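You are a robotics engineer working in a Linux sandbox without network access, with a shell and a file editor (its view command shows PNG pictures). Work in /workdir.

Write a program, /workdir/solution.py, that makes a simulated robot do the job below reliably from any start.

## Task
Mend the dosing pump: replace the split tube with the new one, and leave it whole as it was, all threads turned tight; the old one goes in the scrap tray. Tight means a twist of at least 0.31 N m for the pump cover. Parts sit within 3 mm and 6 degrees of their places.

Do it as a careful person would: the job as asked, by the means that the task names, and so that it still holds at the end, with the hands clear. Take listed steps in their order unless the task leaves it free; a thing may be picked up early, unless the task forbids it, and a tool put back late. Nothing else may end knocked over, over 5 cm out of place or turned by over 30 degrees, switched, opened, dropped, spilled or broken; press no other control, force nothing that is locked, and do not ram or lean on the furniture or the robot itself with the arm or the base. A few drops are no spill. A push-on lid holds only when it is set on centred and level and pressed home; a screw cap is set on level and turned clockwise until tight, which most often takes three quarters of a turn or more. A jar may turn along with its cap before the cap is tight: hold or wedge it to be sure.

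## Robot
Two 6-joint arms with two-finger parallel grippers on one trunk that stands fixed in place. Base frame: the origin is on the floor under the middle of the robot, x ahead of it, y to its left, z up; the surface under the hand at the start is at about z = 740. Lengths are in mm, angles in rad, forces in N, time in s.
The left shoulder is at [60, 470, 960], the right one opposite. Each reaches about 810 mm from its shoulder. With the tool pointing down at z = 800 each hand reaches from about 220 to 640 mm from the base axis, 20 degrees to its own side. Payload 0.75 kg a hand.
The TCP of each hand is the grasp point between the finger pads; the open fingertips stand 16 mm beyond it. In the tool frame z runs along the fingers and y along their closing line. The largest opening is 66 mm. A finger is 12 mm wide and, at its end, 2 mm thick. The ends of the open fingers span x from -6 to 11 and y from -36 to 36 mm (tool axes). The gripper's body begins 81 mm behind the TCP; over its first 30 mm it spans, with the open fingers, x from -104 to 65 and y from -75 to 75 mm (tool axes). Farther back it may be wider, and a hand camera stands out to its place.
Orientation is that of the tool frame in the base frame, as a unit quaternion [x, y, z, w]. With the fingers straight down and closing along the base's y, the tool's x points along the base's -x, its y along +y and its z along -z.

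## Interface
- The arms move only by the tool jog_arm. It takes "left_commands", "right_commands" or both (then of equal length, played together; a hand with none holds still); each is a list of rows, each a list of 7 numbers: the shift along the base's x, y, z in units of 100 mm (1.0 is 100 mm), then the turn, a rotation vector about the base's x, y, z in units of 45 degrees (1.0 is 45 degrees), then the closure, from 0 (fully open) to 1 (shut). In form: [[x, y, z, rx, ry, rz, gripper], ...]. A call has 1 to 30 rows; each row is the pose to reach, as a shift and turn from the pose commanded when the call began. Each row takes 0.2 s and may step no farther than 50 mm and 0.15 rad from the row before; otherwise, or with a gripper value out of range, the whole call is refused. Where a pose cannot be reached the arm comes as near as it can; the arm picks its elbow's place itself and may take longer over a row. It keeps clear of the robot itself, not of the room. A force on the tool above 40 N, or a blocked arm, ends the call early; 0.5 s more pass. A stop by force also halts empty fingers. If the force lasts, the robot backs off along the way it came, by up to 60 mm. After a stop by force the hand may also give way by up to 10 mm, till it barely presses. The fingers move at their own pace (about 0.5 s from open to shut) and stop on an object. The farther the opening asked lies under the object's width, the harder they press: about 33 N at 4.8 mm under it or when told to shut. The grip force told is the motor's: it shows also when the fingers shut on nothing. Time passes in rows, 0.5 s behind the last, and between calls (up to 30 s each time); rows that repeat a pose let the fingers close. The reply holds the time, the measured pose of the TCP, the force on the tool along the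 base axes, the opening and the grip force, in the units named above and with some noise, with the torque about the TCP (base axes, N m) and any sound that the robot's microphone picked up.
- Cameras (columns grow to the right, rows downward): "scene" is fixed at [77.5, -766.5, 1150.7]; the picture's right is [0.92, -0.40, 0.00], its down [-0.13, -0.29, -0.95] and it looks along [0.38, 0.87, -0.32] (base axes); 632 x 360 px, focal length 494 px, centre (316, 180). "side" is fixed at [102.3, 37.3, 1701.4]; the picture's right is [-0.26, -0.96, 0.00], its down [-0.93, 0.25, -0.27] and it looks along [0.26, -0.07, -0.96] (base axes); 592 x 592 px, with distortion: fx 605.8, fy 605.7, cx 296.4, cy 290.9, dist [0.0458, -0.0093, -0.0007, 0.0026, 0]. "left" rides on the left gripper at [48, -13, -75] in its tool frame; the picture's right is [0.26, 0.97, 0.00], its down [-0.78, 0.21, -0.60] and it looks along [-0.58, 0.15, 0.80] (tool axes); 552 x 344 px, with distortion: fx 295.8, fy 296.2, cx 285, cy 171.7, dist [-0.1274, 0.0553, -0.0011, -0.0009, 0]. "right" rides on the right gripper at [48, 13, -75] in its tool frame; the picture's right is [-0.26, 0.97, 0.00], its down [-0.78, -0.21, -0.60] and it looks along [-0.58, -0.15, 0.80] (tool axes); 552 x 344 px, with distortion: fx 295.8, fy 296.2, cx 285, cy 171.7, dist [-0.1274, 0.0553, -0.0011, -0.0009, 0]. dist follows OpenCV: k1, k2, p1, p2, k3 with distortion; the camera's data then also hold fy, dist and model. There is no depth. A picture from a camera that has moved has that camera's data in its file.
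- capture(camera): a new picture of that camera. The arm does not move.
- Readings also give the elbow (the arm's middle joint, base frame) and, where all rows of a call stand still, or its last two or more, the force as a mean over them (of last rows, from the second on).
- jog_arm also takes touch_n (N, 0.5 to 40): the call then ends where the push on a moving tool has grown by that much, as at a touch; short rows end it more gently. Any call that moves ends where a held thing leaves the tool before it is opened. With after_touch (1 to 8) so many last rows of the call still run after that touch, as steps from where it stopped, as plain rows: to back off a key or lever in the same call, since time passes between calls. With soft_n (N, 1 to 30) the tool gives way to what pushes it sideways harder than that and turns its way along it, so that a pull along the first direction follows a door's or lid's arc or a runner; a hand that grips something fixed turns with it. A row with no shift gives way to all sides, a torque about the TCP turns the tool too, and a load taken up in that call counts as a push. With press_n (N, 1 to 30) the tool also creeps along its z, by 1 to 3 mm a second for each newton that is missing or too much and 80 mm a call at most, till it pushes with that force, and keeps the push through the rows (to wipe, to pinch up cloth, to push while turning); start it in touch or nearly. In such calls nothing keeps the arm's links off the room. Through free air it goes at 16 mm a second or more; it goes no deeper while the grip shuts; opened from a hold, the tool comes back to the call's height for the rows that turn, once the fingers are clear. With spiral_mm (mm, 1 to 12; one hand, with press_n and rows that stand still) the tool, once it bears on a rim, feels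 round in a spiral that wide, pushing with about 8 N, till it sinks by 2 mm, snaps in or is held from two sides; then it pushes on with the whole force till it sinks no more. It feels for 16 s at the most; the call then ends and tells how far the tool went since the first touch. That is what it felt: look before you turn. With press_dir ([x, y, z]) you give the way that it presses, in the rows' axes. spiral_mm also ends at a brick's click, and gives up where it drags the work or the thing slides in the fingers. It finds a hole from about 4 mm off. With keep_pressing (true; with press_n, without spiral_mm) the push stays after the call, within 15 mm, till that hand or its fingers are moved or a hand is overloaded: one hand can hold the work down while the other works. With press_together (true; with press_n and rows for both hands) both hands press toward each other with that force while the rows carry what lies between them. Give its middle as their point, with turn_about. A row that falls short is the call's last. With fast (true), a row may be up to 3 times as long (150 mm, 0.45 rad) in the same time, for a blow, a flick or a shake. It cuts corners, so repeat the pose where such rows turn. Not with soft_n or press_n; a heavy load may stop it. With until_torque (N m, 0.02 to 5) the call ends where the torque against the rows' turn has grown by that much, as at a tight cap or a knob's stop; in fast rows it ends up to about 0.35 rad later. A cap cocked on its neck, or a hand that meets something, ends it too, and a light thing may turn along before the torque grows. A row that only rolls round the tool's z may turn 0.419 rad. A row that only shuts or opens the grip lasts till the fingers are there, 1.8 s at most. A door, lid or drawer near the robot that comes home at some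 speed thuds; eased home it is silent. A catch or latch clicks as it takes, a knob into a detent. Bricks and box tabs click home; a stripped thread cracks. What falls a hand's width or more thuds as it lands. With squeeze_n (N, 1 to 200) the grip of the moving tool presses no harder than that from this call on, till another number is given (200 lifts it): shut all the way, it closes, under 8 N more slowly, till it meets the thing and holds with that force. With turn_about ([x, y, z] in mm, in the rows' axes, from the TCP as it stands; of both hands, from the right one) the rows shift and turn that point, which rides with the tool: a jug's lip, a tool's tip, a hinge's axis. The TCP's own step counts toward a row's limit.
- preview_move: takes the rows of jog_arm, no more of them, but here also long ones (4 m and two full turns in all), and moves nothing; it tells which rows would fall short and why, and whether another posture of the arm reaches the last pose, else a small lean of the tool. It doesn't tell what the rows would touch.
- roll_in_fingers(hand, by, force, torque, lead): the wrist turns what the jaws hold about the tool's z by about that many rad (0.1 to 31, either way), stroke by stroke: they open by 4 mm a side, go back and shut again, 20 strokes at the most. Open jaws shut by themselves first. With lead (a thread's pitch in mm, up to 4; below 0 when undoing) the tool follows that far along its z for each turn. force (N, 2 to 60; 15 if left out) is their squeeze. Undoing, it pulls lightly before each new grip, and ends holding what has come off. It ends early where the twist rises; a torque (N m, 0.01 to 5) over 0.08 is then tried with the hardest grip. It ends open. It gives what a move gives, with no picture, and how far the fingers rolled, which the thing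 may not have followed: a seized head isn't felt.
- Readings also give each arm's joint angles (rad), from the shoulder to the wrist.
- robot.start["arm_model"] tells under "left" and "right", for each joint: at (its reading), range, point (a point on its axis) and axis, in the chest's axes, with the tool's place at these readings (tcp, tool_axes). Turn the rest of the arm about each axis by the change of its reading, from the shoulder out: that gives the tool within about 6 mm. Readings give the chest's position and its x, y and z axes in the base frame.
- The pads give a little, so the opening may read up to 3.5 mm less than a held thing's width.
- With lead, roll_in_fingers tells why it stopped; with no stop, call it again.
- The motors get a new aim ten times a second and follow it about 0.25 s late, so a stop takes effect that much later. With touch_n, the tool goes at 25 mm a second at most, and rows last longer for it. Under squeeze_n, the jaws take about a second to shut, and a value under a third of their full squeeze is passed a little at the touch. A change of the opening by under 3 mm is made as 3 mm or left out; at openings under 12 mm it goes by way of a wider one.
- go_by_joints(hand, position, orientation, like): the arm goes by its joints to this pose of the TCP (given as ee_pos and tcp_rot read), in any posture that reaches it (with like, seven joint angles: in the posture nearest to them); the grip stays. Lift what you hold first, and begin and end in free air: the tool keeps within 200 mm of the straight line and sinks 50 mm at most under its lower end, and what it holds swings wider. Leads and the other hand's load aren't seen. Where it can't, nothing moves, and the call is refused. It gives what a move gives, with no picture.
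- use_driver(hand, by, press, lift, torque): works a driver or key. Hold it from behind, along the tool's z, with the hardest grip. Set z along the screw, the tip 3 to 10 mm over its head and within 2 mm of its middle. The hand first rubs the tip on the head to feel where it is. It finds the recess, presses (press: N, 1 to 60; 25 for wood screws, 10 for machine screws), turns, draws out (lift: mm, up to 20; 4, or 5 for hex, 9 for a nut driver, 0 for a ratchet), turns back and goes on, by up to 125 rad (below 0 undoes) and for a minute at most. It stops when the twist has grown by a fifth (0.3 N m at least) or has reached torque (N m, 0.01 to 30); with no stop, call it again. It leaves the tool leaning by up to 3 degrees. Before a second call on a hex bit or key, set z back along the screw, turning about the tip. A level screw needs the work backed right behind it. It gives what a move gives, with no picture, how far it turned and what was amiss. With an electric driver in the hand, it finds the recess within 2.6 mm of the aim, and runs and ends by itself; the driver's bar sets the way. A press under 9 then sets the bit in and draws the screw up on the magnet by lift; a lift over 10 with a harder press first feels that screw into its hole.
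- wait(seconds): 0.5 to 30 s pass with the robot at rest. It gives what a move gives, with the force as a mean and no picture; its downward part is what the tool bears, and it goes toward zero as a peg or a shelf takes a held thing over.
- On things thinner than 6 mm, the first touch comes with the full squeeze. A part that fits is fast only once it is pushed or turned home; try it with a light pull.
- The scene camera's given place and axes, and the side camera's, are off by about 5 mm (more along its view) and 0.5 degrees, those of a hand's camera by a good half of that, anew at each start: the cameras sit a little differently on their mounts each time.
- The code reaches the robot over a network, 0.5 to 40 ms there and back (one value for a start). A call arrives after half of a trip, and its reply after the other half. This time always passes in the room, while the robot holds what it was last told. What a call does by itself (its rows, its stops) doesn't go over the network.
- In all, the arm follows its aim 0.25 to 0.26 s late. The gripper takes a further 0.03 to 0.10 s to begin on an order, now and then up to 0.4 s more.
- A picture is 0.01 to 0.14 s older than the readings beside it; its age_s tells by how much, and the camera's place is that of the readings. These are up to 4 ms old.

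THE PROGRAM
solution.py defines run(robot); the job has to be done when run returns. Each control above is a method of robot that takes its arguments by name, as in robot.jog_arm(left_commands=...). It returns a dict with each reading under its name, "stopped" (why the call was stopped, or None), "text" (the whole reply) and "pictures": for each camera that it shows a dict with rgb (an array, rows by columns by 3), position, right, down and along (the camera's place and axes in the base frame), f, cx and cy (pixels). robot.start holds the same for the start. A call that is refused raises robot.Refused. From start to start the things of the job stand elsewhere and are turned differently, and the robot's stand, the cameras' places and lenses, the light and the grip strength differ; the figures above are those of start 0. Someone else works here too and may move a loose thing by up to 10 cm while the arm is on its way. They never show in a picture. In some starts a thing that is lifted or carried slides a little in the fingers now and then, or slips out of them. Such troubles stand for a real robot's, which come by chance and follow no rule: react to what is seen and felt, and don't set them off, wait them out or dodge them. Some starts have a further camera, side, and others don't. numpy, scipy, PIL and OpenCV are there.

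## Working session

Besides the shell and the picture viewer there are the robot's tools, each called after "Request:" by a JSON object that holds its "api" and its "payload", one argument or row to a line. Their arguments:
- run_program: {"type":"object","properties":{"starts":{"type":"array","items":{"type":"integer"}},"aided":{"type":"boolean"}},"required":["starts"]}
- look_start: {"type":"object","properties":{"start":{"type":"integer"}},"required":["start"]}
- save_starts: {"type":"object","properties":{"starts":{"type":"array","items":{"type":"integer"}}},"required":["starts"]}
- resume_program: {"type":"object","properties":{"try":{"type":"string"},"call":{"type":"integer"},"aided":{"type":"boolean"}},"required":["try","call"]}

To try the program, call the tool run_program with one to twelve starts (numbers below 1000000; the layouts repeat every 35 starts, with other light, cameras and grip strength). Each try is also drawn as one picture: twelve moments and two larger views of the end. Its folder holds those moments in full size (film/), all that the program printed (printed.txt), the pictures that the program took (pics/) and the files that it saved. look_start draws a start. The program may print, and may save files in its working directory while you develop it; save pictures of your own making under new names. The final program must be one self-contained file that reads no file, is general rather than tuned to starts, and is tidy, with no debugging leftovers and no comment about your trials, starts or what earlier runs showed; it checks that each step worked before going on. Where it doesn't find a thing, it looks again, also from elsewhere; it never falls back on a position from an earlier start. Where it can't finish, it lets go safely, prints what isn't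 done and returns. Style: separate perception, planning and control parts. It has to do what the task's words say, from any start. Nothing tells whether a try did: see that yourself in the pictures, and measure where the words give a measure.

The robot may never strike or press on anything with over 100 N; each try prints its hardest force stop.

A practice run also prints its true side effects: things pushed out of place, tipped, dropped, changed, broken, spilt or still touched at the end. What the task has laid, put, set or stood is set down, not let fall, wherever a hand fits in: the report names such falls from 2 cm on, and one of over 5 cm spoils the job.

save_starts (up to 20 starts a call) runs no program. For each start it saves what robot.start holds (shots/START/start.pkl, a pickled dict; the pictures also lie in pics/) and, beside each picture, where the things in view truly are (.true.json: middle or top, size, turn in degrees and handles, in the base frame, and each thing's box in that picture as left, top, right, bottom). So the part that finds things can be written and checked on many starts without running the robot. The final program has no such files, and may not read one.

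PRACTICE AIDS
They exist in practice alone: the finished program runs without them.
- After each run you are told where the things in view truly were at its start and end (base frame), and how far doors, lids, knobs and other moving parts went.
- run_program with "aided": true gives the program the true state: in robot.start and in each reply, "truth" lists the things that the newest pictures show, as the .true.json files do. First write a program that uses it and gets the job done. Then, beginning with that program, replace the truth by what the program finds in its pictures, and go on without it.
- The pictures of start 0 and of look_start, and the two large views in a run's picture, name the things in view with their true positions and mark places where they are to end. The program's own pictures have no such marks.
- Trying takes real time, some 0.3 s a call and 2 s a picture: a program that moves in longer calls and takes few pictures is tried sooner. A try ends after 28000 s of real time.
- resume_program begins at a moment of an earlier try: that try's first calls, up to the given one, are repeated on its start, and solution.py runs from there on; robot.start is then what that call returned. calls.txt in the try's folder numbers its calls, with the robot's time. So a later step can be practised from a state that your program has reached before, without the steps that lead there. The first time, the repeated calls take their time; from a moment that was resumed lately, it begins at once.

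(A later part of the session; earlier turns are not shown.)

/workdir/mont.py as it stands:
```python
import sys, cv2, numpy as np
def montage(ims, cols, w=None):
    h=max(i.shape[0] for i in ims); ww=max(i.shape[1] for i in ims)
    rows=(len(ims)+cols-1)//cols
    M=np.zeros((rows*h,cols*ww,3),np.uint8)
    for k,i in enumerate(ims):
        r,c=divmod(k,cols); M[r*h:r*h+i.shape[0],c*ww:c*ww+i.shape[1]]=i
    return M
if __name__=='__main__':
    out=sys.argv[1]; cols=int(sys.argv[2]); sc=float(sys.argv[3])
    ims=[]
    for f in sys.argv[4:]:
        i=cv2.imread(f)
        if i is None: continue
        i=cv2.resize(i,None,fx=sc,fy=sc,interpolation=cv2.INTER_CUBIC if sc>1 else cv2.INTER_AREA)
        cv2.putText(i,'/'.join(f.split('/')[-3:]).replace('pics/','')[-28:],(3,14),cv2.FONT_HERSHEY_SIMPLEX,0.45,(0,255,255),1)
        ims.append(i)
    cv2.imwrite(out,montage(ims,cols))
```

View /workdir/v/m1.png

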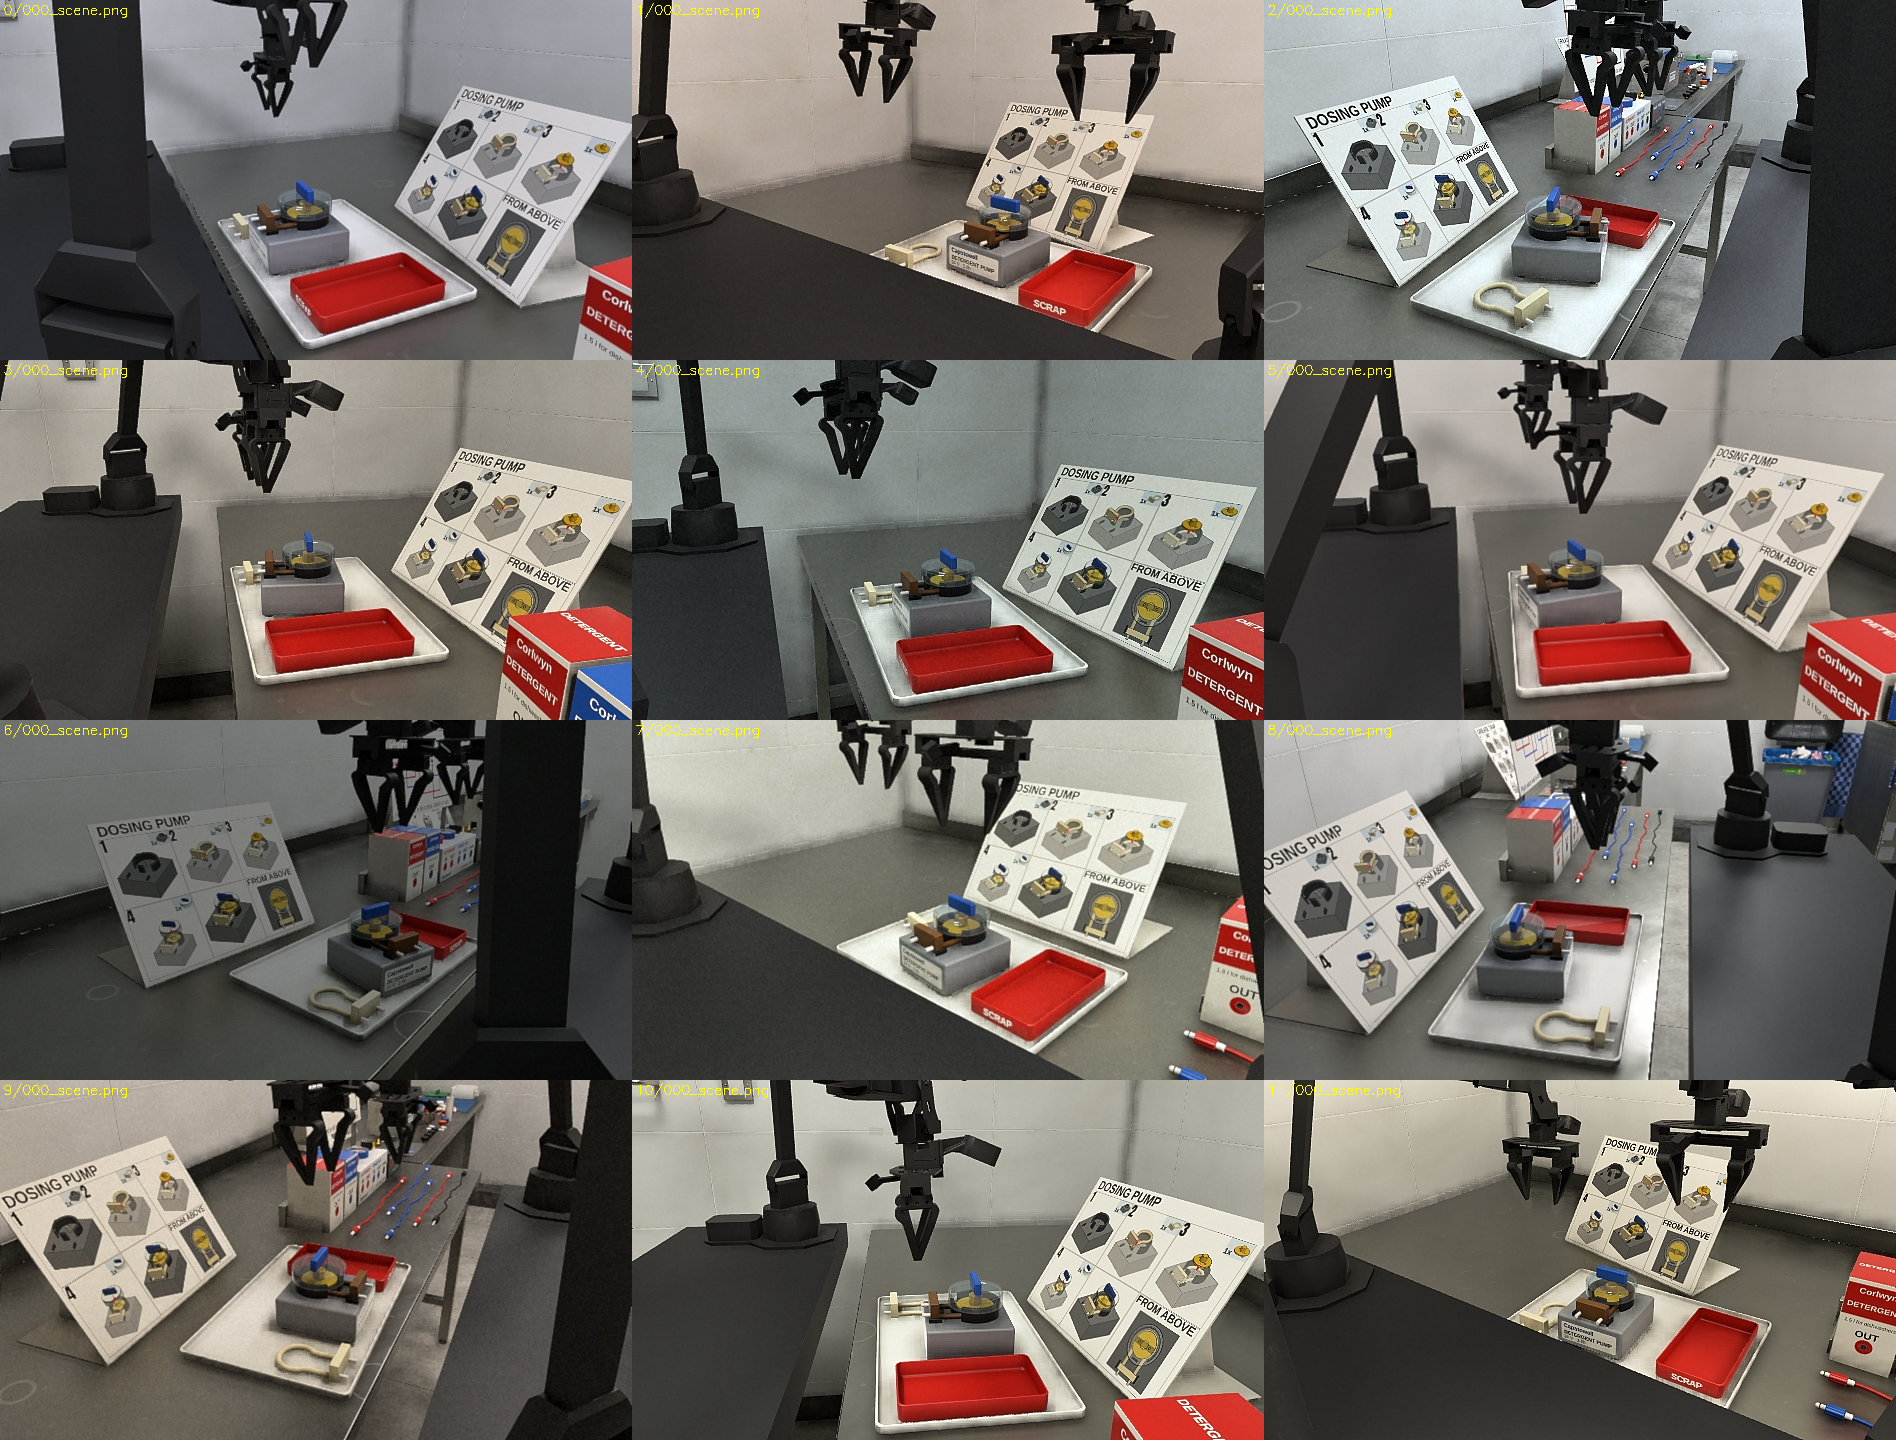

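View /workdir/v/m2.png

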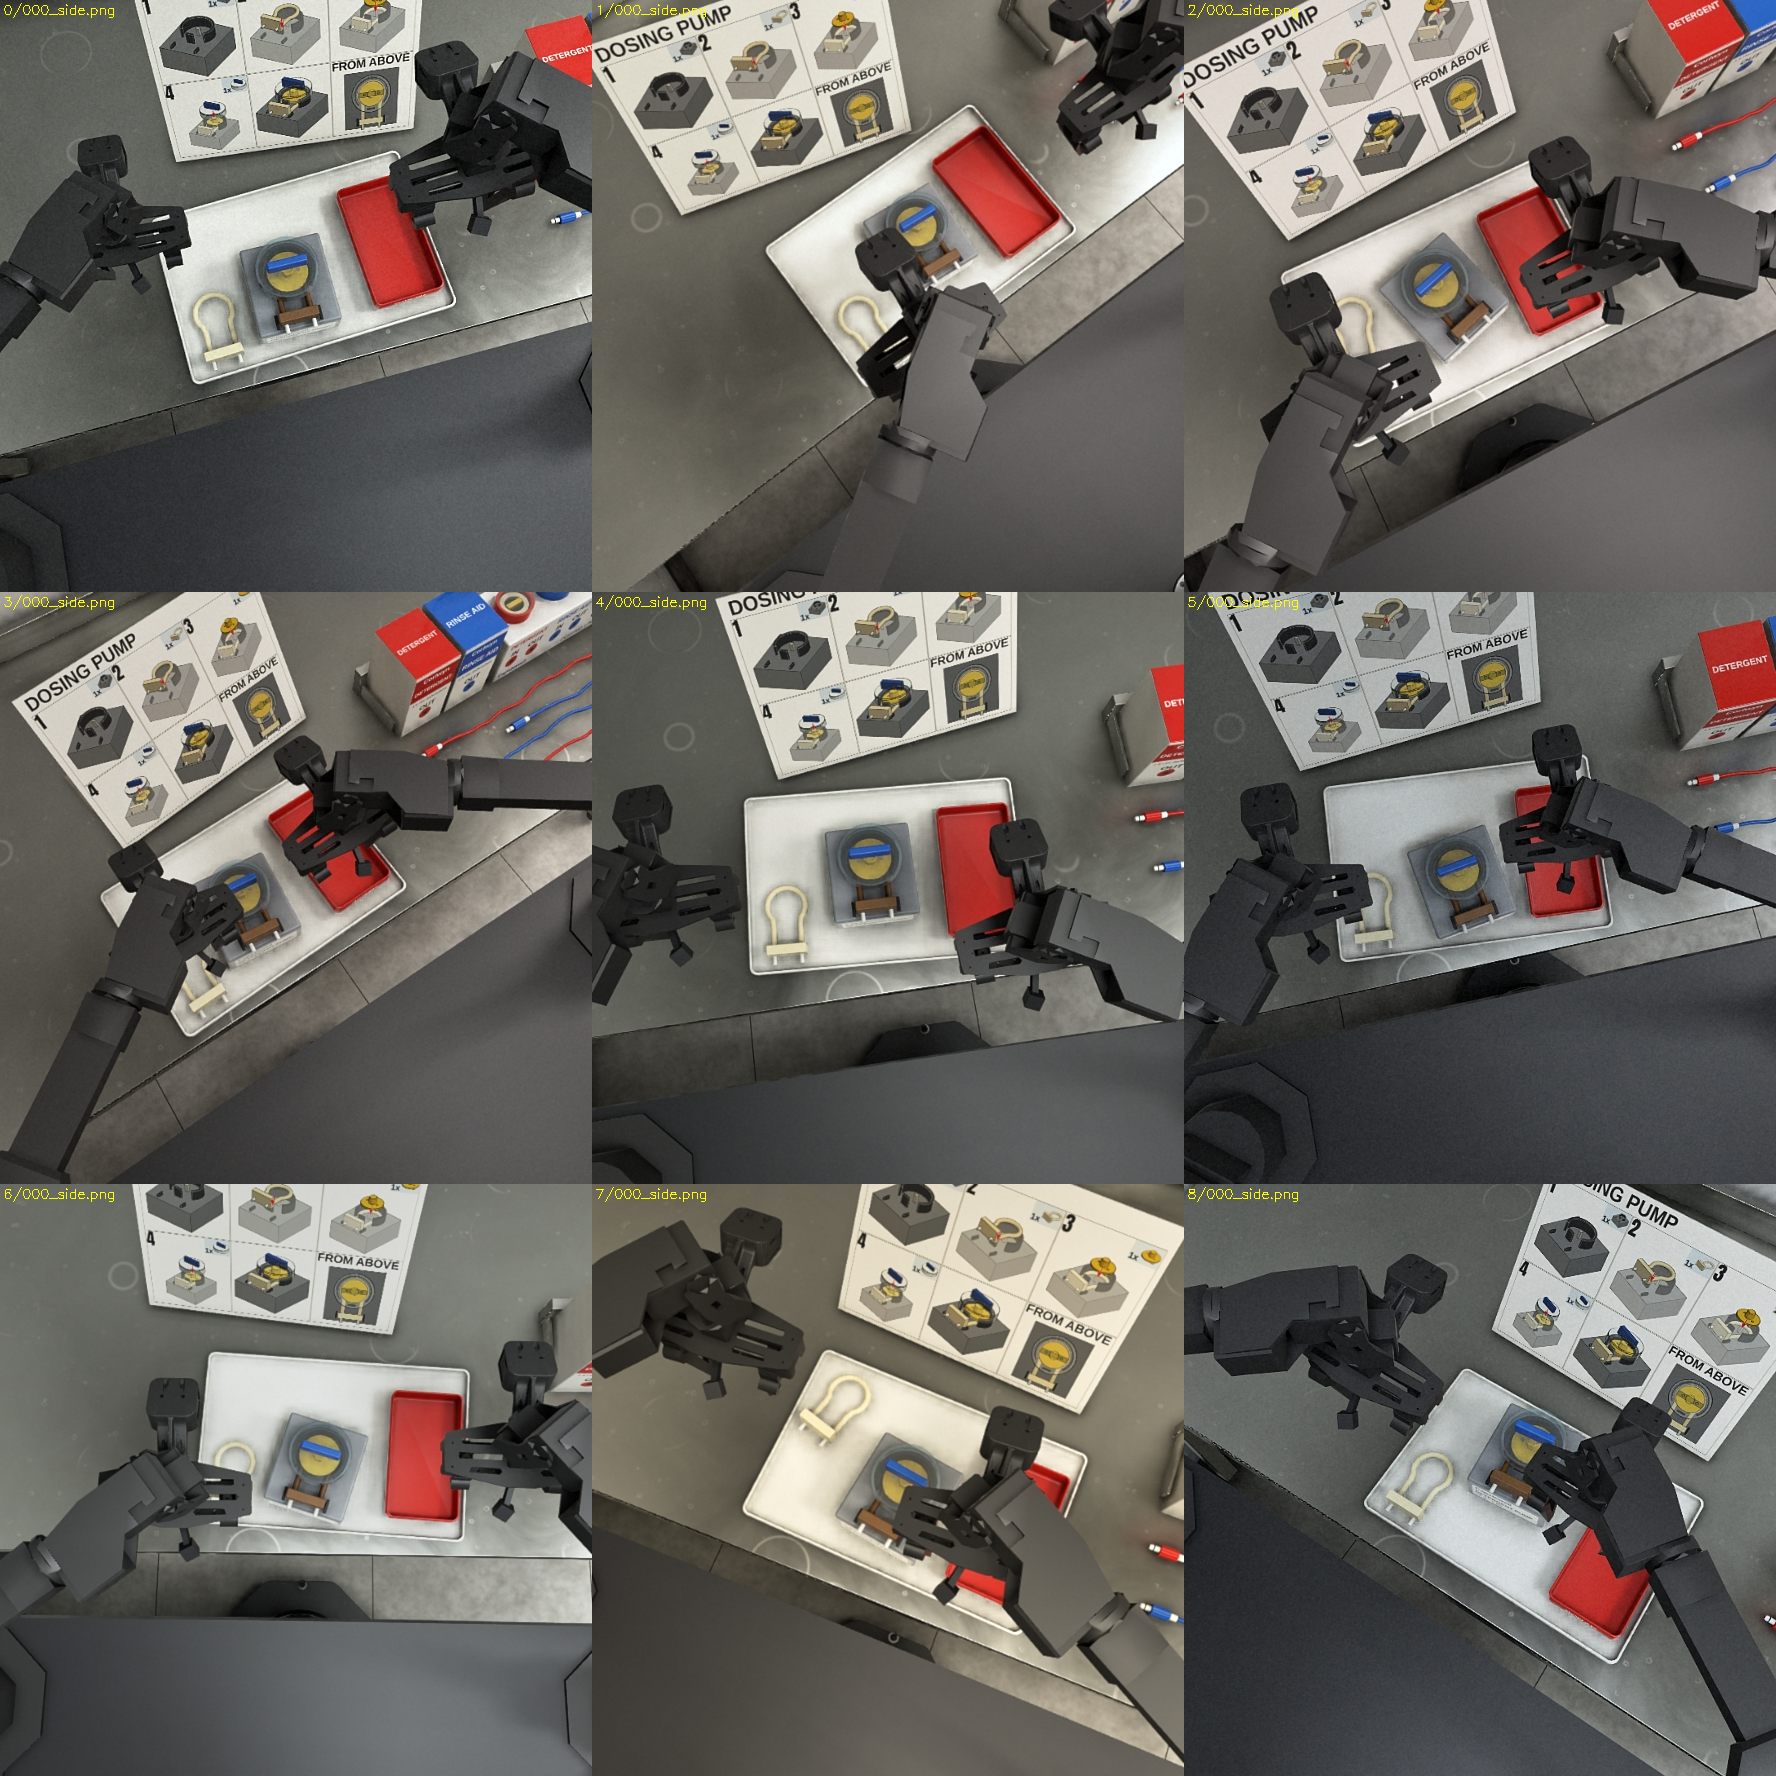

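```bash
cd /workdir; cat > summ.py <<'E'
import pickle, json, glob, os, numpy as np
np.set_printoptions(suppress=True,linewidth=200)
for s in range(40):
    d=pickle.load(open(f'shots/{s}/start.pkl','rb'))
    T={}
    for f in glob.glob(f'shots/{s}/pics/*.true.json'):
        for t in json.load(open(f))['things']:
            if 'centre' in t: T[t['name']]=t
    f=lambda n:(T[n]['centre'][:2],T[n]['yaw']) if n in T else None
    print(s, 'side' in d['pictures'], f('pump rotor'), f('new tube'), f('scrap tray'), f('service tray'), T['dosing pump']['size'],T['service tray']['foot_top_z'][0], f('pump leaflet'))
E
python3 summ.py
```

```text
0 True ([370.0, -15.0], -91.0) ([329.0, 113.0], -88.0) ([397.0, -193.0], -88.0) ([402.0, -45.0], -88.0) [130.0, 145.0, 88.0] 740.0 None
1 True ([448.0, -15.0], -95.0) ([373.0, 136.0], -90.0) ([429.0, -172.0], -90.0) ([440.0, -24.0], -90.0) [130.0, 145.0, 88.0] 740.0 None
2 True ([452.0, 32.0], -74.0) ([453.0, 175.0], -102.0) ([428.0, -126.0], -91.0) ([441.0, 22.0], -91.0) [130.0, 145.0, 88.0] 740.0 None
3 True ([428.0, 14.0], -96.0) ([371.0, 143.0], -88.0) ([438.0, -163.0], -88.0) ([443.0, -15.0], -88.0) [130.0, 145.0, 88.0] 740.0 ([757.0, -63.0], -83.0)
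4 True ([471.0, 81.0], -91.0) ([407.0, 224.0], -93.0) ([446.0, -87.0], -93.0) ([465.0, 61.0], -93.0) [130.0, 145.0, 88.0] 740.0 None
5 True ([373.0, 96.0], -82.0) ([350.0, 243.0], -95.0) ([382.0, -69.0], -95.0) ([404.0, 78.0], -95.0) [130.0, 145.0, 88.0] 740.0 ([717.0, 116.0], -85.0)
6 True ([425.0, -20.0], -107.0) ([399.0, 119.0], -93.0) ([438.0, -192.0], -93.0) ([456.0, -45.0], -93.0) [130.0, 145.0, 88.0] 740.0 None
7 True ([388.0, 51.0], -99.0) ([480.0, 198.0], -107.0) ([393.0, -106.0], -93.0) ([410.0, 41.0], -93.0) [130.0, 145.0, 88.0] 740.0 None
8 True ([468.0, 48.0], -85.0) ([346.0, 170.0], -90.0) ([403.0, -138.0], -90.0) ([413.0, 10.0], -90.0) [130.0, 145.0, 88.0] 740.0 ([733.0, 19.0], -93.0)
9 True ([424.0, 61.0], -87.0) ([377.0, 191.0], -87.0) ([448.0, -114.0], -87.0) ([451.0, 34.0], -87.0) [130.0, 145.0, 88.0] 740.0 None
10 True ([444.0, 49.0], -90.0) ([347.0, 204.0], -89.0) ([411.0, -103.0], -89.0) ([417.0, 46.0], -89.0) [130.0, 145.0, 88.0] 740.0 ([715.0, 43.0], -81.0)
11 True ([366.0, 4.0], -86.0) ([323.0, 123.0], -88.0) ([391.0, -183.0], -88.0) ([396.0, -35.0], -88.0) [130.0, 145.0, 88.0] 740.0 ([716.0, 111.0], -103.0)
12 True ([438.0, -21.0], -104.0) ([399.0, 127.0], -94.0) ([432.0, -184.0], -94.0) ([454.0, -37.0], -94.0) [130.0, 145.0, 88.0] 740.0 ([735.0, 44.0], -92.0)
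13 True ([405.0, 28.0], -101.0) ([467.0, 174.0], -96.0) ([392.0, -137.0], -90.0) ([403.0, 10.0], -90.0) [130.0, 145.0, 88.0] 740.0 None
14 True ([443.0, 23.0], -85.0) ([334.0, 134.0], -86.0) ([412.0, -170.0], -86.0) ([412.0, -21.0], -86.0) [130.0, 145.0, 88.0] 740.0 ([730.0, -5.0], -85.0)
15 True ([515.0, -80.0], -78.0) ([397.0, 52.0], -90.0) ([455.0, -255.0], -90.0) ([465.0, -107.0], -90.0) [130.0, 145.0, 88.0] 740.0 None
16 True ([474.0, 160.0], -97.0) ([385.0, 291.0], -91.0) ([435.0, -19.0], -91.0) ([449.0, 129.0], -91.0) [130.0, 145.0, 88.0] 740.0 ([736.0, 84.0], -86.0)
17 True ([420.0, 31.0], -73.0) ([376.0, 162.0], -88.0) ([443.0, -144.0], -88.0) ([449.0, 5.0], -88.0) [130.0, 145.0, 88.0] 740.0 None
18 True ([436.0, 33.0], -70.0) ([393.0, 169.0], -93.0) ([432.0, -141.0], -93.0) ([451.0, 6.0], -93.0) [130.0, 145.0, 88.0] 740.0 None
19 True ([387.0, 52.0], -91.0) ([350.0, 186.0], -93.0) ([389.0, -125.0], -93.0) ([408.0, 22.0], -93.0) [130.0, 145.0, 88.0] 740.0 ([685.0, 109.0], -89.0)
20 True ([384.0, -97.0], -95.0) ([343.0, 39.0], -92.0) ([387.0, -271.0], -92.0) ([403.0, -124.0], -92.0) [130.0, 145.0, 88.0] 740.0 ([705.0, -90.0], -98.0)
21 True ([402.0, 4.0], -84.0) ([345.0, 160.0], -92.0) ([390.0, -150.0], -92.0) ([406.0, -3.0], -92.0) [130.0, 145.0, 88.0] 740.0 None
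22 True ([383.0, 16.0], -81.0) ([431.0, 155.0], -77.0) ([404.0, -166.0], -86.0) ([405.0, -17.0], -86.0) [130.0, 145.0, 88.0] 740.0 ([709.0, 17.0], -90.0)
23 True ([467.0, -25.0], -87.0) ([388.0, 139.0], 82.0) ([390.0, -187.0], -91.0) ([403.0, -40.0], -91.0) [130.0, 145.0, 88.0] 740.0 None
24 True ([409.0, 77.0], -97.0) ([446.0, 244.0], 63.0) ([410.0, -72.0], -91.0) ([422.0, 76.0], -91.0) [130.0, 145.0, 88.0] 740.0 ([703.0, 124.0], -93.0)
25 True ([407.0, -20.0], -99.0) ([337.0, 109.0], -88.0) ([407.0, -197.0], -88.0) ([411.0, -48.0], -88.0) [130.0, 145.0, 88.0] 740.0 None
26 True ([384.0, 71.0], -79.0) ([353.0, 235.0], -87.0) ([400.0, -92.0], -87.0) ([402.0, 56.0], -87.0) [130.0, 145.0, 88.0] 740.0 ([691.0, 158.0], -85.0)
27 True ([452.0, 88.0], -87.0) ([422.0, 261.0], -104.0) ([395.0, -55.0], -90.0) ([406.0, 93.0], -90.0) [130.0, 145.0, 88.0] 740.0 ([724.0, 132.0], -79.0)
28 True ([486.0, 49.0], -107.0) ([445.0, 208.0], -93.0) ([487.0, -102.0], -93.0) ([504.0, 45.0], -93.0) [130.0, 145.0, 88.0] 740.0 None
29 True ([485.0, 42.0], -90.0) ([451.0, 172.0], -89.0) ([512.0, -135.0], -89.0) ([520.0, 13.0], -89.0) [130.0, 145.0, 88.0] 740.0 None
30 True ([443.0, -54.0], -92.0) ([383.0, 75.0], -89.0) ([448.0, -232.0], -89.0) ([454.0, -83.0], -89.0) [130.0, 145.0, 88.0] 740.0 None
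31 True ([424.0, 30.0], -100.0) ([349.0, 175.0], -93.0) ([389.0, -135.0], -93.0) ([407.0, 12.0], -93.0) [130.0, 145.0, 88.0] 740.0 None
32 True ([433.0, 6.0], -89.0) ([328.0, 132.0], -87.0) ([403.0, -172.0], -87.0) ([404.0, -23.0], -87.0) [130.0, 145.0, 88.0] 740.0 ([685.0, -14.0], -87.0)
33 True ([410.0, 124.0], -80.0) ([334.0, 271.0], -91.0) ([388.0, -38.0], -91.0) ([400.0, 110.0], -91.0) [130.0, 145.0, 88.0] 740.0 ([711.0, 88.0], -99.0)
34 True ([437.0, -16.0], -95.0) ([340.0, 153.0], -92.0) ([389.0, -157.0], -92.0) ([403.0, -9.0], -92.0) [130.0, 145.0, 88.0] 740.0 None
35 True ([370.0, -15.0], -91.0) ([329.0, 113.0], -88.0) ([397.0, -193.0], -88.0) ([402.0, -45.0], -88.0) [130.0, 145.0, 88.0] 740.0 ([710.0, -104.0], -96.0)
36 True ([448.0, -15.0], -95.0) ([373.0, 136.0], -90.0) ([429.0, -172.0], -90.0) ([440.0, -24.0], -90.0) [130.0, 145.0, 88.0] 740.0 ([757.0, 44.0], -105.0)
37 True ([452.0, 32.0], -74.0) ([453.0, 175.0], -102.0) ([428.0, -126.0], -91.0) ([441.0, 22.0], -91.0) [130.0, 145.0, 88.0] 740.0 None
38 True ([428.0, 14.0], -96.0) ([371.0, 143.0], -88.0) ([438.0, -163.0], -88.0) ([443.0, -15.0], -88.0) [130.0, 145.0, 88.0] 740.0 None
39 True ([471.0, 81.0], -91.0) ([407.0, 224.0], -93.0) ([446.0, -86.0], -93.0) ([465.0, 61.0], -93.0) [130.0, 145.0, 88.0] 740.0 None
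```

```bash
cd /workdir; cat > solution.py <<'E'
import numpy as np, time, pickle
from scipy.spatial.transform import Rotation as Rot
np.set_printoptions(suppress=True,precision=2,linewidth=200)
DOWN=Rot.from_quat([0,1,0,0])
def run(robot):
    st={'r':robot.start}
    def pose(h):
        r=st['r']; return np.array(r[h+'_ee_pos']),Rot.from_quat(r[h+'_tcp_rot'])
    def move(h,p,R,g=0,**k):
        p0,R0=pose(h); d=np.array(p)-p0; rv=(R*R0.inv()).as_rotvec()
        n=int(max(2,np.ceil(np.linalg.norm(d)/30),np.ceil(np.linalg.norm(rv)/0.12)))
        rows=[list(d*(i+1)/n/100)+list(rv*(i+1)/n/(np.pi/4))+[g] for i in range(n)]
        t=time.time()
        st['r']=robot.jog_arm(**{h+'_commands':rows+[rows[-1]]},**k)
        p1,R1=pose(h)
        print('move',h,np.array(p),'err',p1-p,np.degrees((R1*R.inv()).as_rotvec()),st['r']['stopped'],list(st['r'].get('pictures',{})),st['r'][h+'_ft_force'],round(time.time()-t,2))
    print(robot.start.keys()); print(robot.start['truth'])
    T={t['name']:t for t in robot.start['truth'] if 'centre' in t} if isinstance(robot.start['truth'],list) else None
    c=np.array([370,-15,0])
    move('right',[300,-330,1100],DOWN)
    print(st['r']['text'])
    for p,R in [(c+[-60,0,1000],DOWN),(c+[-40,0,940],DOWN),(c+[0,0,900],DOWN),(c+[-60,0,890],DOWN),
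       (c+[0,0,940],Rot.from_euler('y',35,degrees=True)*DOWN),
       (c+[0,50,900],Rot.from_euler('z',-90,degrees=True)*DOWN),
       (c+[-70,128,900],DOWN),(c+[-80,128,830],DOWN),(c+[-40,128,830],Rot.from_euler('z',-70,degrees=True)*DOWN),
       ([520,-50,1020],Rot.from_euler('y',-15,degrees=True)*DOWN),([540,-130,980],Rot.from_euler('y',-15,degrees=True)*DOWN),([560,-20,980],Rot.from_euler('y',-15,degrees=True)*DOWN)]:
        move('left',p,R); move('left',p,R)
        t=time.time()
        r=robot.capture(camera='left'); print('cap',time.time()-t, r.keys())
    print(r['text'])
E
```

```text
(no output)
```

Request:
{"api": "run_program", "payload": {
  "starts": [0],
  "aided": true
}}

```text
start 0: the program ran to its end; ended at 36 s after 37 calls; force stops 0; side effects: none; picture: runs/003_start0/film.png
truly, at the start (base frame, mm): dosing pump middle [355.0, -15.0, 789.0], turned -91.0 degrees; new tube middle [329.0, 113.0, 760.0], turned -88.0 degrees; pump rotor middle [370.0, -15.0, 825.0], turned -91.0 degrees; pump cover middle [370.0, -15.0, 849.0], turned -91.0 degrees; split tube middle [342.0, -14.0, 822.0], turned -91.0 degrees; scrap tray top [397.0, -193.0, 749.0], turned -88.0 degrees; service tray middle [402.0, -45.0, 748.0], turned -88.0 degrees; scrap tray middle [397.0, -193.0, 760.0], turned -88.0 degrees
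truly, at the end (base frame, mm): dosing pump middle [355.0, -15.0, 789.0], turned -91.0 degrees; new tube middle [381.0, 107.0, 760.0], turned -88.0 degrees; pump rotor middle [370.0, -15.0, 825.0], turned -91.0 degrees; pump cover middle [370.0, -15.0, 849.0], turned -91.0 degrees; split tube middle [342.0, -14.0, 822.0], turned -91.0 degrees; scrap tray top [397.0, -193.0, 749.0], turned -88.0 degrees; service tray middle [402.0, -45.0, 748.0], turned -88.0 degrees; scrap tray middle [397.0, -193.0, 760.0], turned -88.0 degrees; pump leaflet middle [710.0, -104.0, 873.0], turned -96.0 degrees; blue coupling middle [361.0, -491.0, 748.0], turned 0.0 degrees; red coupling middle [447.0, -481.0, 748.0], turned 0.0 degrees; detergent pack middle [565.0, -504.0, 822.0], turned -90.0 degrees; red coupling middle [318.0, -601.0, 748.0], turned 0.0 degrees
10.5] [ 0.8   0.34 -0.34] None [] [8.0, -16.9, -1.4] 1.25
move left [310 -15 890] err [-1.1 -0.8 -0.3] [0.11 0.   0.  ] None [] [8.2, -14.8, -0.8] 1.04
cap 0.5914692878723145 dict_keys(['stopped', 'text', 'taken', 'truth', 'pictures'])
move left [370 -15 940] err [-32.7  -0.5 -16.1] [ -0.63 -19.83   0.68] None [] [-6.4, 8.9, -1.0] 1.06
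move left [370 -15 940] err [-34.5  -1.  -16. ] [ -0.73 -19.13   0.35] None [] [-3.9, 5.2, 0.9] 0.61
cap 0.6095874309539795 dict_keys(['stopped', 'text', 'taken', 'truth', 'pictures'])
move left [370  35 900] err [ -0.6   0.5 -10.7] [1.62 2.92 0.24] None [] [9.4, -15.6, -0.9] 2.99
move left [370  35 900] err [3.3 2.2 0.4] [-0.32 -0.    0.08] None [] [9.2, -13.1, -0.9] 1.12
cap 0.5529561042785645 dict_keys(['stopped', 'text', 'taken', 'truth', 'pictures'])
move left [300 113 900] err [ 0.1 -0.5  8. ] [ 2.98 -0.92  0.  ] None [] [5.8, -7.1, -0.9] 3.18
move left [300 113 900] err [-2.5 -1.7  0.3] [ 0.23 -0.11 -0.23] None [] [4.0, -8.3, -2.1] 0.97
cap 0.6944084167480469 dict_keys(['stopped', 'text', 'taken', 'truth', 'pictures'])
move left [290 113 830] err [3.7 1.2 9.8] [-0.92 -0.69  0.23] None [] [1.2, -0.4, 3.8] 1.48
move left [290 113 830] err [-0.8  1.5 -0.8] [-0.11  0.11  0.  ] None [] [0.8, 0.3, 3.4] 1.2
cap 0.5229740142822266 dict_keys(['stopped', 'text', 'taken', 'truth', 'pictures'])
move left [330 113 830] err [-6.5  0.2 -4.6] [ 0.6   1.26 -0.3 ] None [] [-5.0, 7.0, 0.2] 2.44
move left [330 113 830] err [ 0.   1.6 -4.2] [ 0.23  0.53 -0.05] None [] [-2.2, 1.9, -0.3] 1.14
cap 0.5976381301879883 dict_keys(['stopped', 'text', 'taken', 'truth', 'pictures'])
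move left [ 520  -50 1020] err [-71.9  59.6 -75.8] [  4.87   4.86 -27.27] None [] [-4.9, 5.4, 0.7] 1.78
move left [ 520  -50 1020] err [-71.6  59.8 -75.8] [  4.96   4.75 -27.  ] None [] [-2.7, 3.6, 0.1] 0.63
cap 0.6005053520202637 dict_keys(['stopped', 'text', 'taken', 'truth', 'pictures'])
move left [ 540 -130  980] err [-91.4 139.4 -35.8] [  4.65   4.65 -26.45] None [] [-2.3, 1.4, 0.8] 0.74
move left [ 540 -130  980] err [-91.4 139.4 -35.8] [  4.65   4.65 -26.45] None [] [-2.9, 2.8, 0.0] 0.63
cap 0.6834585666656494 dict_keys(['stopped', 'text', 'taken', 'truth', 'pictures'])
move left [560 -20 980] err [-111.2   29.2  -35. ] [  4.59   4.67 -25.98] None [] [-3.2, 3.5, 1.3] 0.73
move left [560 -20 980] err [-110.8   29.4  -34.6] [  4.57   4.44 -25.87] None [] [-2.7, 3.7, 1.6] 0.71
cap 0.5164070129394531 dict_keys(['stopped', 'text', 'taken', 'truth', 'pictures'])
taken
```

```bash
cd /workdir; ls runs/003_start0 runs/003_start0/pics; head -c 6000 runs/003_start0/printed.txt; cat runs/003_start0/calls.txt | head -20; python3 mont.py v/m1.png 3 1.2 runs/003_start0/pics/*left.png
```

```text
runs/003_start0:
calls.txt
film
film.png
pics
printed.txt
solution.py

runs/003_start0/pics:
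000_left.json
000_left.png
000_right.json
000_right.png
000_scene.json
000_scene.png
000_side.json
000_side.png
005_left.json
005_left.png
008_left.json
008_left.png
011_left.json
011_left.png
015_left.json
015_left.png
018_left.json
018_left.png
022_left.json
022_left.png
026_left.json
026_left.png
029_left.json
029_left.png
033_left.json
033_left.png
036_left.json
036_left.png
040_left.json
040_left.png
043_left.json
043_left.png
dict_keys(['stopped', 'text', 'time_s', 'left_ee_pos', 'left_tcp_rot', 'left_ft_force', 'left_moment', 'left_width', 'left_gripper_force', 'left_joint angles', 'left_elbow', 'right_ee_pos', 'right_tcp_rot', 'right_ft_force', 'right_moment', 'right_width', 'right_gripper_force', 'right_joint angles', 'right_elbow', 'chest position', 'chest axes', 'truth', 'pictures', 'arm_model'])
[{'name': 'dosing pump', 'centre': [355.0, -15.0, 789.0], 'size': [130.0, 145.0, 88.0], 'yaw': -91.0, 'tilt': 0, 'foot_top_z': [745.0, 833.0]}, {'name': 'new tube', 'centre': [329.0, 113.0, 760.0], 'size': [76.0, 129.0, 34.0], 'yaw': -88.0, 'tilt': 0, 'foot_top_z': [743.0, 777.0]}, {'name': 'pump rotor', 'centre': [370.0, -15.0, 825.0], 'size': [64.0, 64.0, 36.0], 'yaw': -91.0, 'tilt': 0, 'foot_top_z': [807.0, 843.0]}, {'name': 'pump cover', 'centre': [370.0, -15.0, 849.0], 'size': [95.0, 93.0, 47.0], 'yaw': -91.0, 'tilt': 0, 'foot_top_z': [826.0, 873.0]}, {'name': 'split tube', 'centre': [342.0, -14.0, 822.0], 'size': [76.0, 129.0, 34.0], 'yaw': -91.0, 'tilt': 0, 'foot_top_z': [805.0, 839.0]}, {'name': 'scrap tray', 'top': [397.0, -193.0, 749.0], 'size': [109.0, 204.0], 'yaw': -88.0}, {'name': 'service tray', 'centre': [402.0, -45.0, 748.0], 'size': [440.0, 290.0, 16.0], 'yaw': -88.0, 'tilt': 0, 'foot_top_z': [740.0, 756.0]}, {'name': 'scrap tray', 'centre': [397.0,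 -193.0, 760.0], 'size': [115.0, 210.0, 30.0], 'yaw': -88.0, 'tilt': 0, 'foot_top_z': [745.0, 775.0]}]
move right [ 300 -330 1100] err [-0.3  1.3  1.6] [ 0.23  0.46 -0.34] None [] [4.7, 5.2, 3.0] 1.62
time_s: 1.8
left_ee_pos: [379.1, 175.6, 981.9]
left_tcp_rot: [0.002, 1.0, 0.006, -0.007]
left_ft_force: [2.9, -2.8, 0.7]
left_moment: [0.08, 0.1, -0.02]
left_width: 66.0
left_gripper_force: 0.1
left_joint angles: [0.745, 0.286, 0.0, 1.449, 0.0, 1.424, 0.742]
left_elbow: [164.0, 374.1, 1230.9]
right_ee_pos: [299.7, -328.7, 1101.6]
right_tcp_rot: [0.003, 1.0, 0.002, -0.004]
right_ft_force: [4.7, 5.2, 3.0]
right_moment: [-0.11, 0.08, -0.12]
right_width: 66.0
right_gripper_force: 0.0
right_joint angles: [0.529, -0.257, 0.0, 1.709, 0.007, 1.695, 0.532]
right_elbow: [44.2, -479.1, 1265.1]
right joints allow a turn about the tool's z of: [2.443, -3.491]
chest position: [-0.0, 0.0, 960.0]
chest axes: [[1.0, 0.0, 0.0], [0.0, 1.0, 0.0], [0.0, 0.0, 1.0]]
move left [ 310  -15 1000] err [ 0.   1.1 -1. ] [ 0.34  0.   -0.23] None [] [-8.7, 17.1, -5.5] 1.83
move left [ 310  -15 1000] err [ 0.6 -0.1 -0.6] [ 0.34  0.   -0.11] None [] [-9.6, 17.9, -6.8] 0.89
cap 0.7710287570953369 dict_keys(['stopped', 'text', 'taken', 'truth', 'pictures'])
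move left [330 -15 940] err [-4.  -0.9 -9.1] [0.34 0.11 0.34] None [] [8.0, -15.2, 2.9] 1.19
move left [330 -15 940] err [0.4 0.4 3.7] [0.11 0.   0.34] None [] [-2.2, 3.0, -2.0] 0.96
cap 0.6247274875640869 dict_keys(['stopped', 'text', 'taken', 'truth', 'pictures'])
move left [370 -15 900] err [1.2 2.2 4.9] [-0.34  0.11 -0.11] None [] [-10.8, 16.5, -1.9] 1.04
move left [370 -15 900] err [ 2.6  1.3 -0.1] [-0.23 -0.23  0.  ] None [] [-6.1, 10.8, -1.2] 0.94
cap 0.5910816192626953 dict_keys(['stopped', 'text', 'taken', 'truth', 'pictures'])
move left [310 -15 890] err [ -0.7  -1.4 -10.5] [ 0.8   0.34 -0.34] None [] [8.0, -16.9, -1.4] 1.25
move left [310 -15 890] err [-1.1 -0.8 -0.3] [0.11 0.   0.  ] None [] [8.2, -14.8, -0.8] 1.04
cap 0.5914692878723145 dict_keys(['stopped', 'text', 'taken', 'truth', 'pictures'])
move left [370 -15 940] err [-32.7  -0.5 -16.1] [ -0.63 -19.83   0.68] None [] [-6.4, 8.9, -1.0] 1.06
move left [370 -15 940] err [-34.5  -1.  -16. ] [ -0.73 -19.13   0.35] None [] [-3.9, 5.2, 0.9] 0.61
cap 0.6095874309539795 dict_keys(['stopped', 'text', 'taken', 'truth', 'pictures'])
move left [370  35 900] err [ -0.6   0.5 -10.7] [1.62 2.92 0.24] None [] [9.4, -15.6, -0.9] 2.99
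move left [370  35 900] err [3.3 2.2 0.4] [-0.32 -0.    0.08] None [] [9.2, -13.1, -0.9] 1.12
cap 0.5529561042785645 dict_keys(['stopped', 'text', 'taken', 'truth', 'pictures'])
move left [300 113 900] err [ 0.1 -0.5  8. ] [ 2.98 -0.92  0.  ] None [] [5.8, -7.1, -0.9] 3.18
move left [300 113 900] err [-2.5 -1.7  0.3] [ 0.23 -0.11 -0.23] None [] [4.0, -8.3, -2.1] 0.97
cap 0.6944084167480469 dict_keys(['stopped', 'text', 'taken', 'truth', 'pictures'])
move left [290 113 830] err [3.7 1.2 9.8] [-0.92 -0.69  0.23] None [] [1.2, -0.4, 3.8] 1.48
move left [290 113 830] err [-0.8  1.5 -0.8] [-0.11  0.11  0.  ] None [] [0.8, 0.3, 3.4] 1.2
cap 0.5229740142822266 dict_keys(['stopped', 'text', 'taken', 'truth', 'pictures'])
move left [330 113 830] err [-6.5  0.2 -4.6] [ 0.6   1.26 -0.3 ] None [] [-5.0, 7.0, 0.2] 2.44
move left [330 113 830] err [ 0.   1.6 -4.2] [ 0.23  0.53 -0.05] None [] [-2.2, 1.9, -0.3] 1.14
cap 0.5976381301879883 dict_keys(['stopped', 'text', 'taken', 'truth', 'pictures'])
move left [ 520  -50 1020] err [-71.9  59.6 -75.8] [  4.87   4.86 -27.27] None [] [-4.9, 5.4, 0.7] 1.78
move left [ 520  -50 1020] err [-71.6  59.8 -75.8] [  4.96   4.75 -27.  ] None [] [-2.7, 3.6, 0.1] 0.63
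cap 0.6005053520202637 dict_keys(['stopped', 'text', 'taken', 'truth', 'pictures'])
move left [ 540 -130  980] err [-91.4 139.4 -35.8] [  4.65   4.65 -26.45] None [] [-2.3, 1.4, 0.8] 0.74
move left [ 540 -130  980] err [-91.4 139.4 -35.8] [  4.65   4.65 -26.45] None [] [-2.9, 2.8, 0.0] 0.63
cap 0.6834585666656494 dict_keys(['stopped', 'text', 'taken', 'truth', 'pictures'])
move left [560 -20 980] err [-111.2   29.2  -35. ] [  4.59   4.67 -25.98] None [] [-3.2, 3.5, 1.3] 0.73
move left [560 -20 980] err [-110.8   29.4  -34.6] [  4.57   4.44 -25.87] None [] [-2.7, 3.7, 1.6] 0.71
cap 0.5164070129394531 dict_keys(['stopped', 'text', 'taken', 'truth', 'pictures'])
taken
1 1.8 s jog_arm
2 3.9 s jog_arm
3 5.0 s jog_arm
4 5.0 s capture
5 6.4 s jog_arm
6 7.5 s jog_arm
7 7.5 s capture
8 8.7 s jog_arm
9 9.8 s jog_arm
10 9.8 s capture
11 11.2 s jog_arm
12 12.3 s jog_arm
13 12.3 s capture
14 13.4 s jog_arm
15 14.2 s jog_arm
16 14.2 s capture
17 17.7 s jog_arm
18 18.9 s jog_arm
19 18.9 s capture
20 22.5 s jog_arm
```

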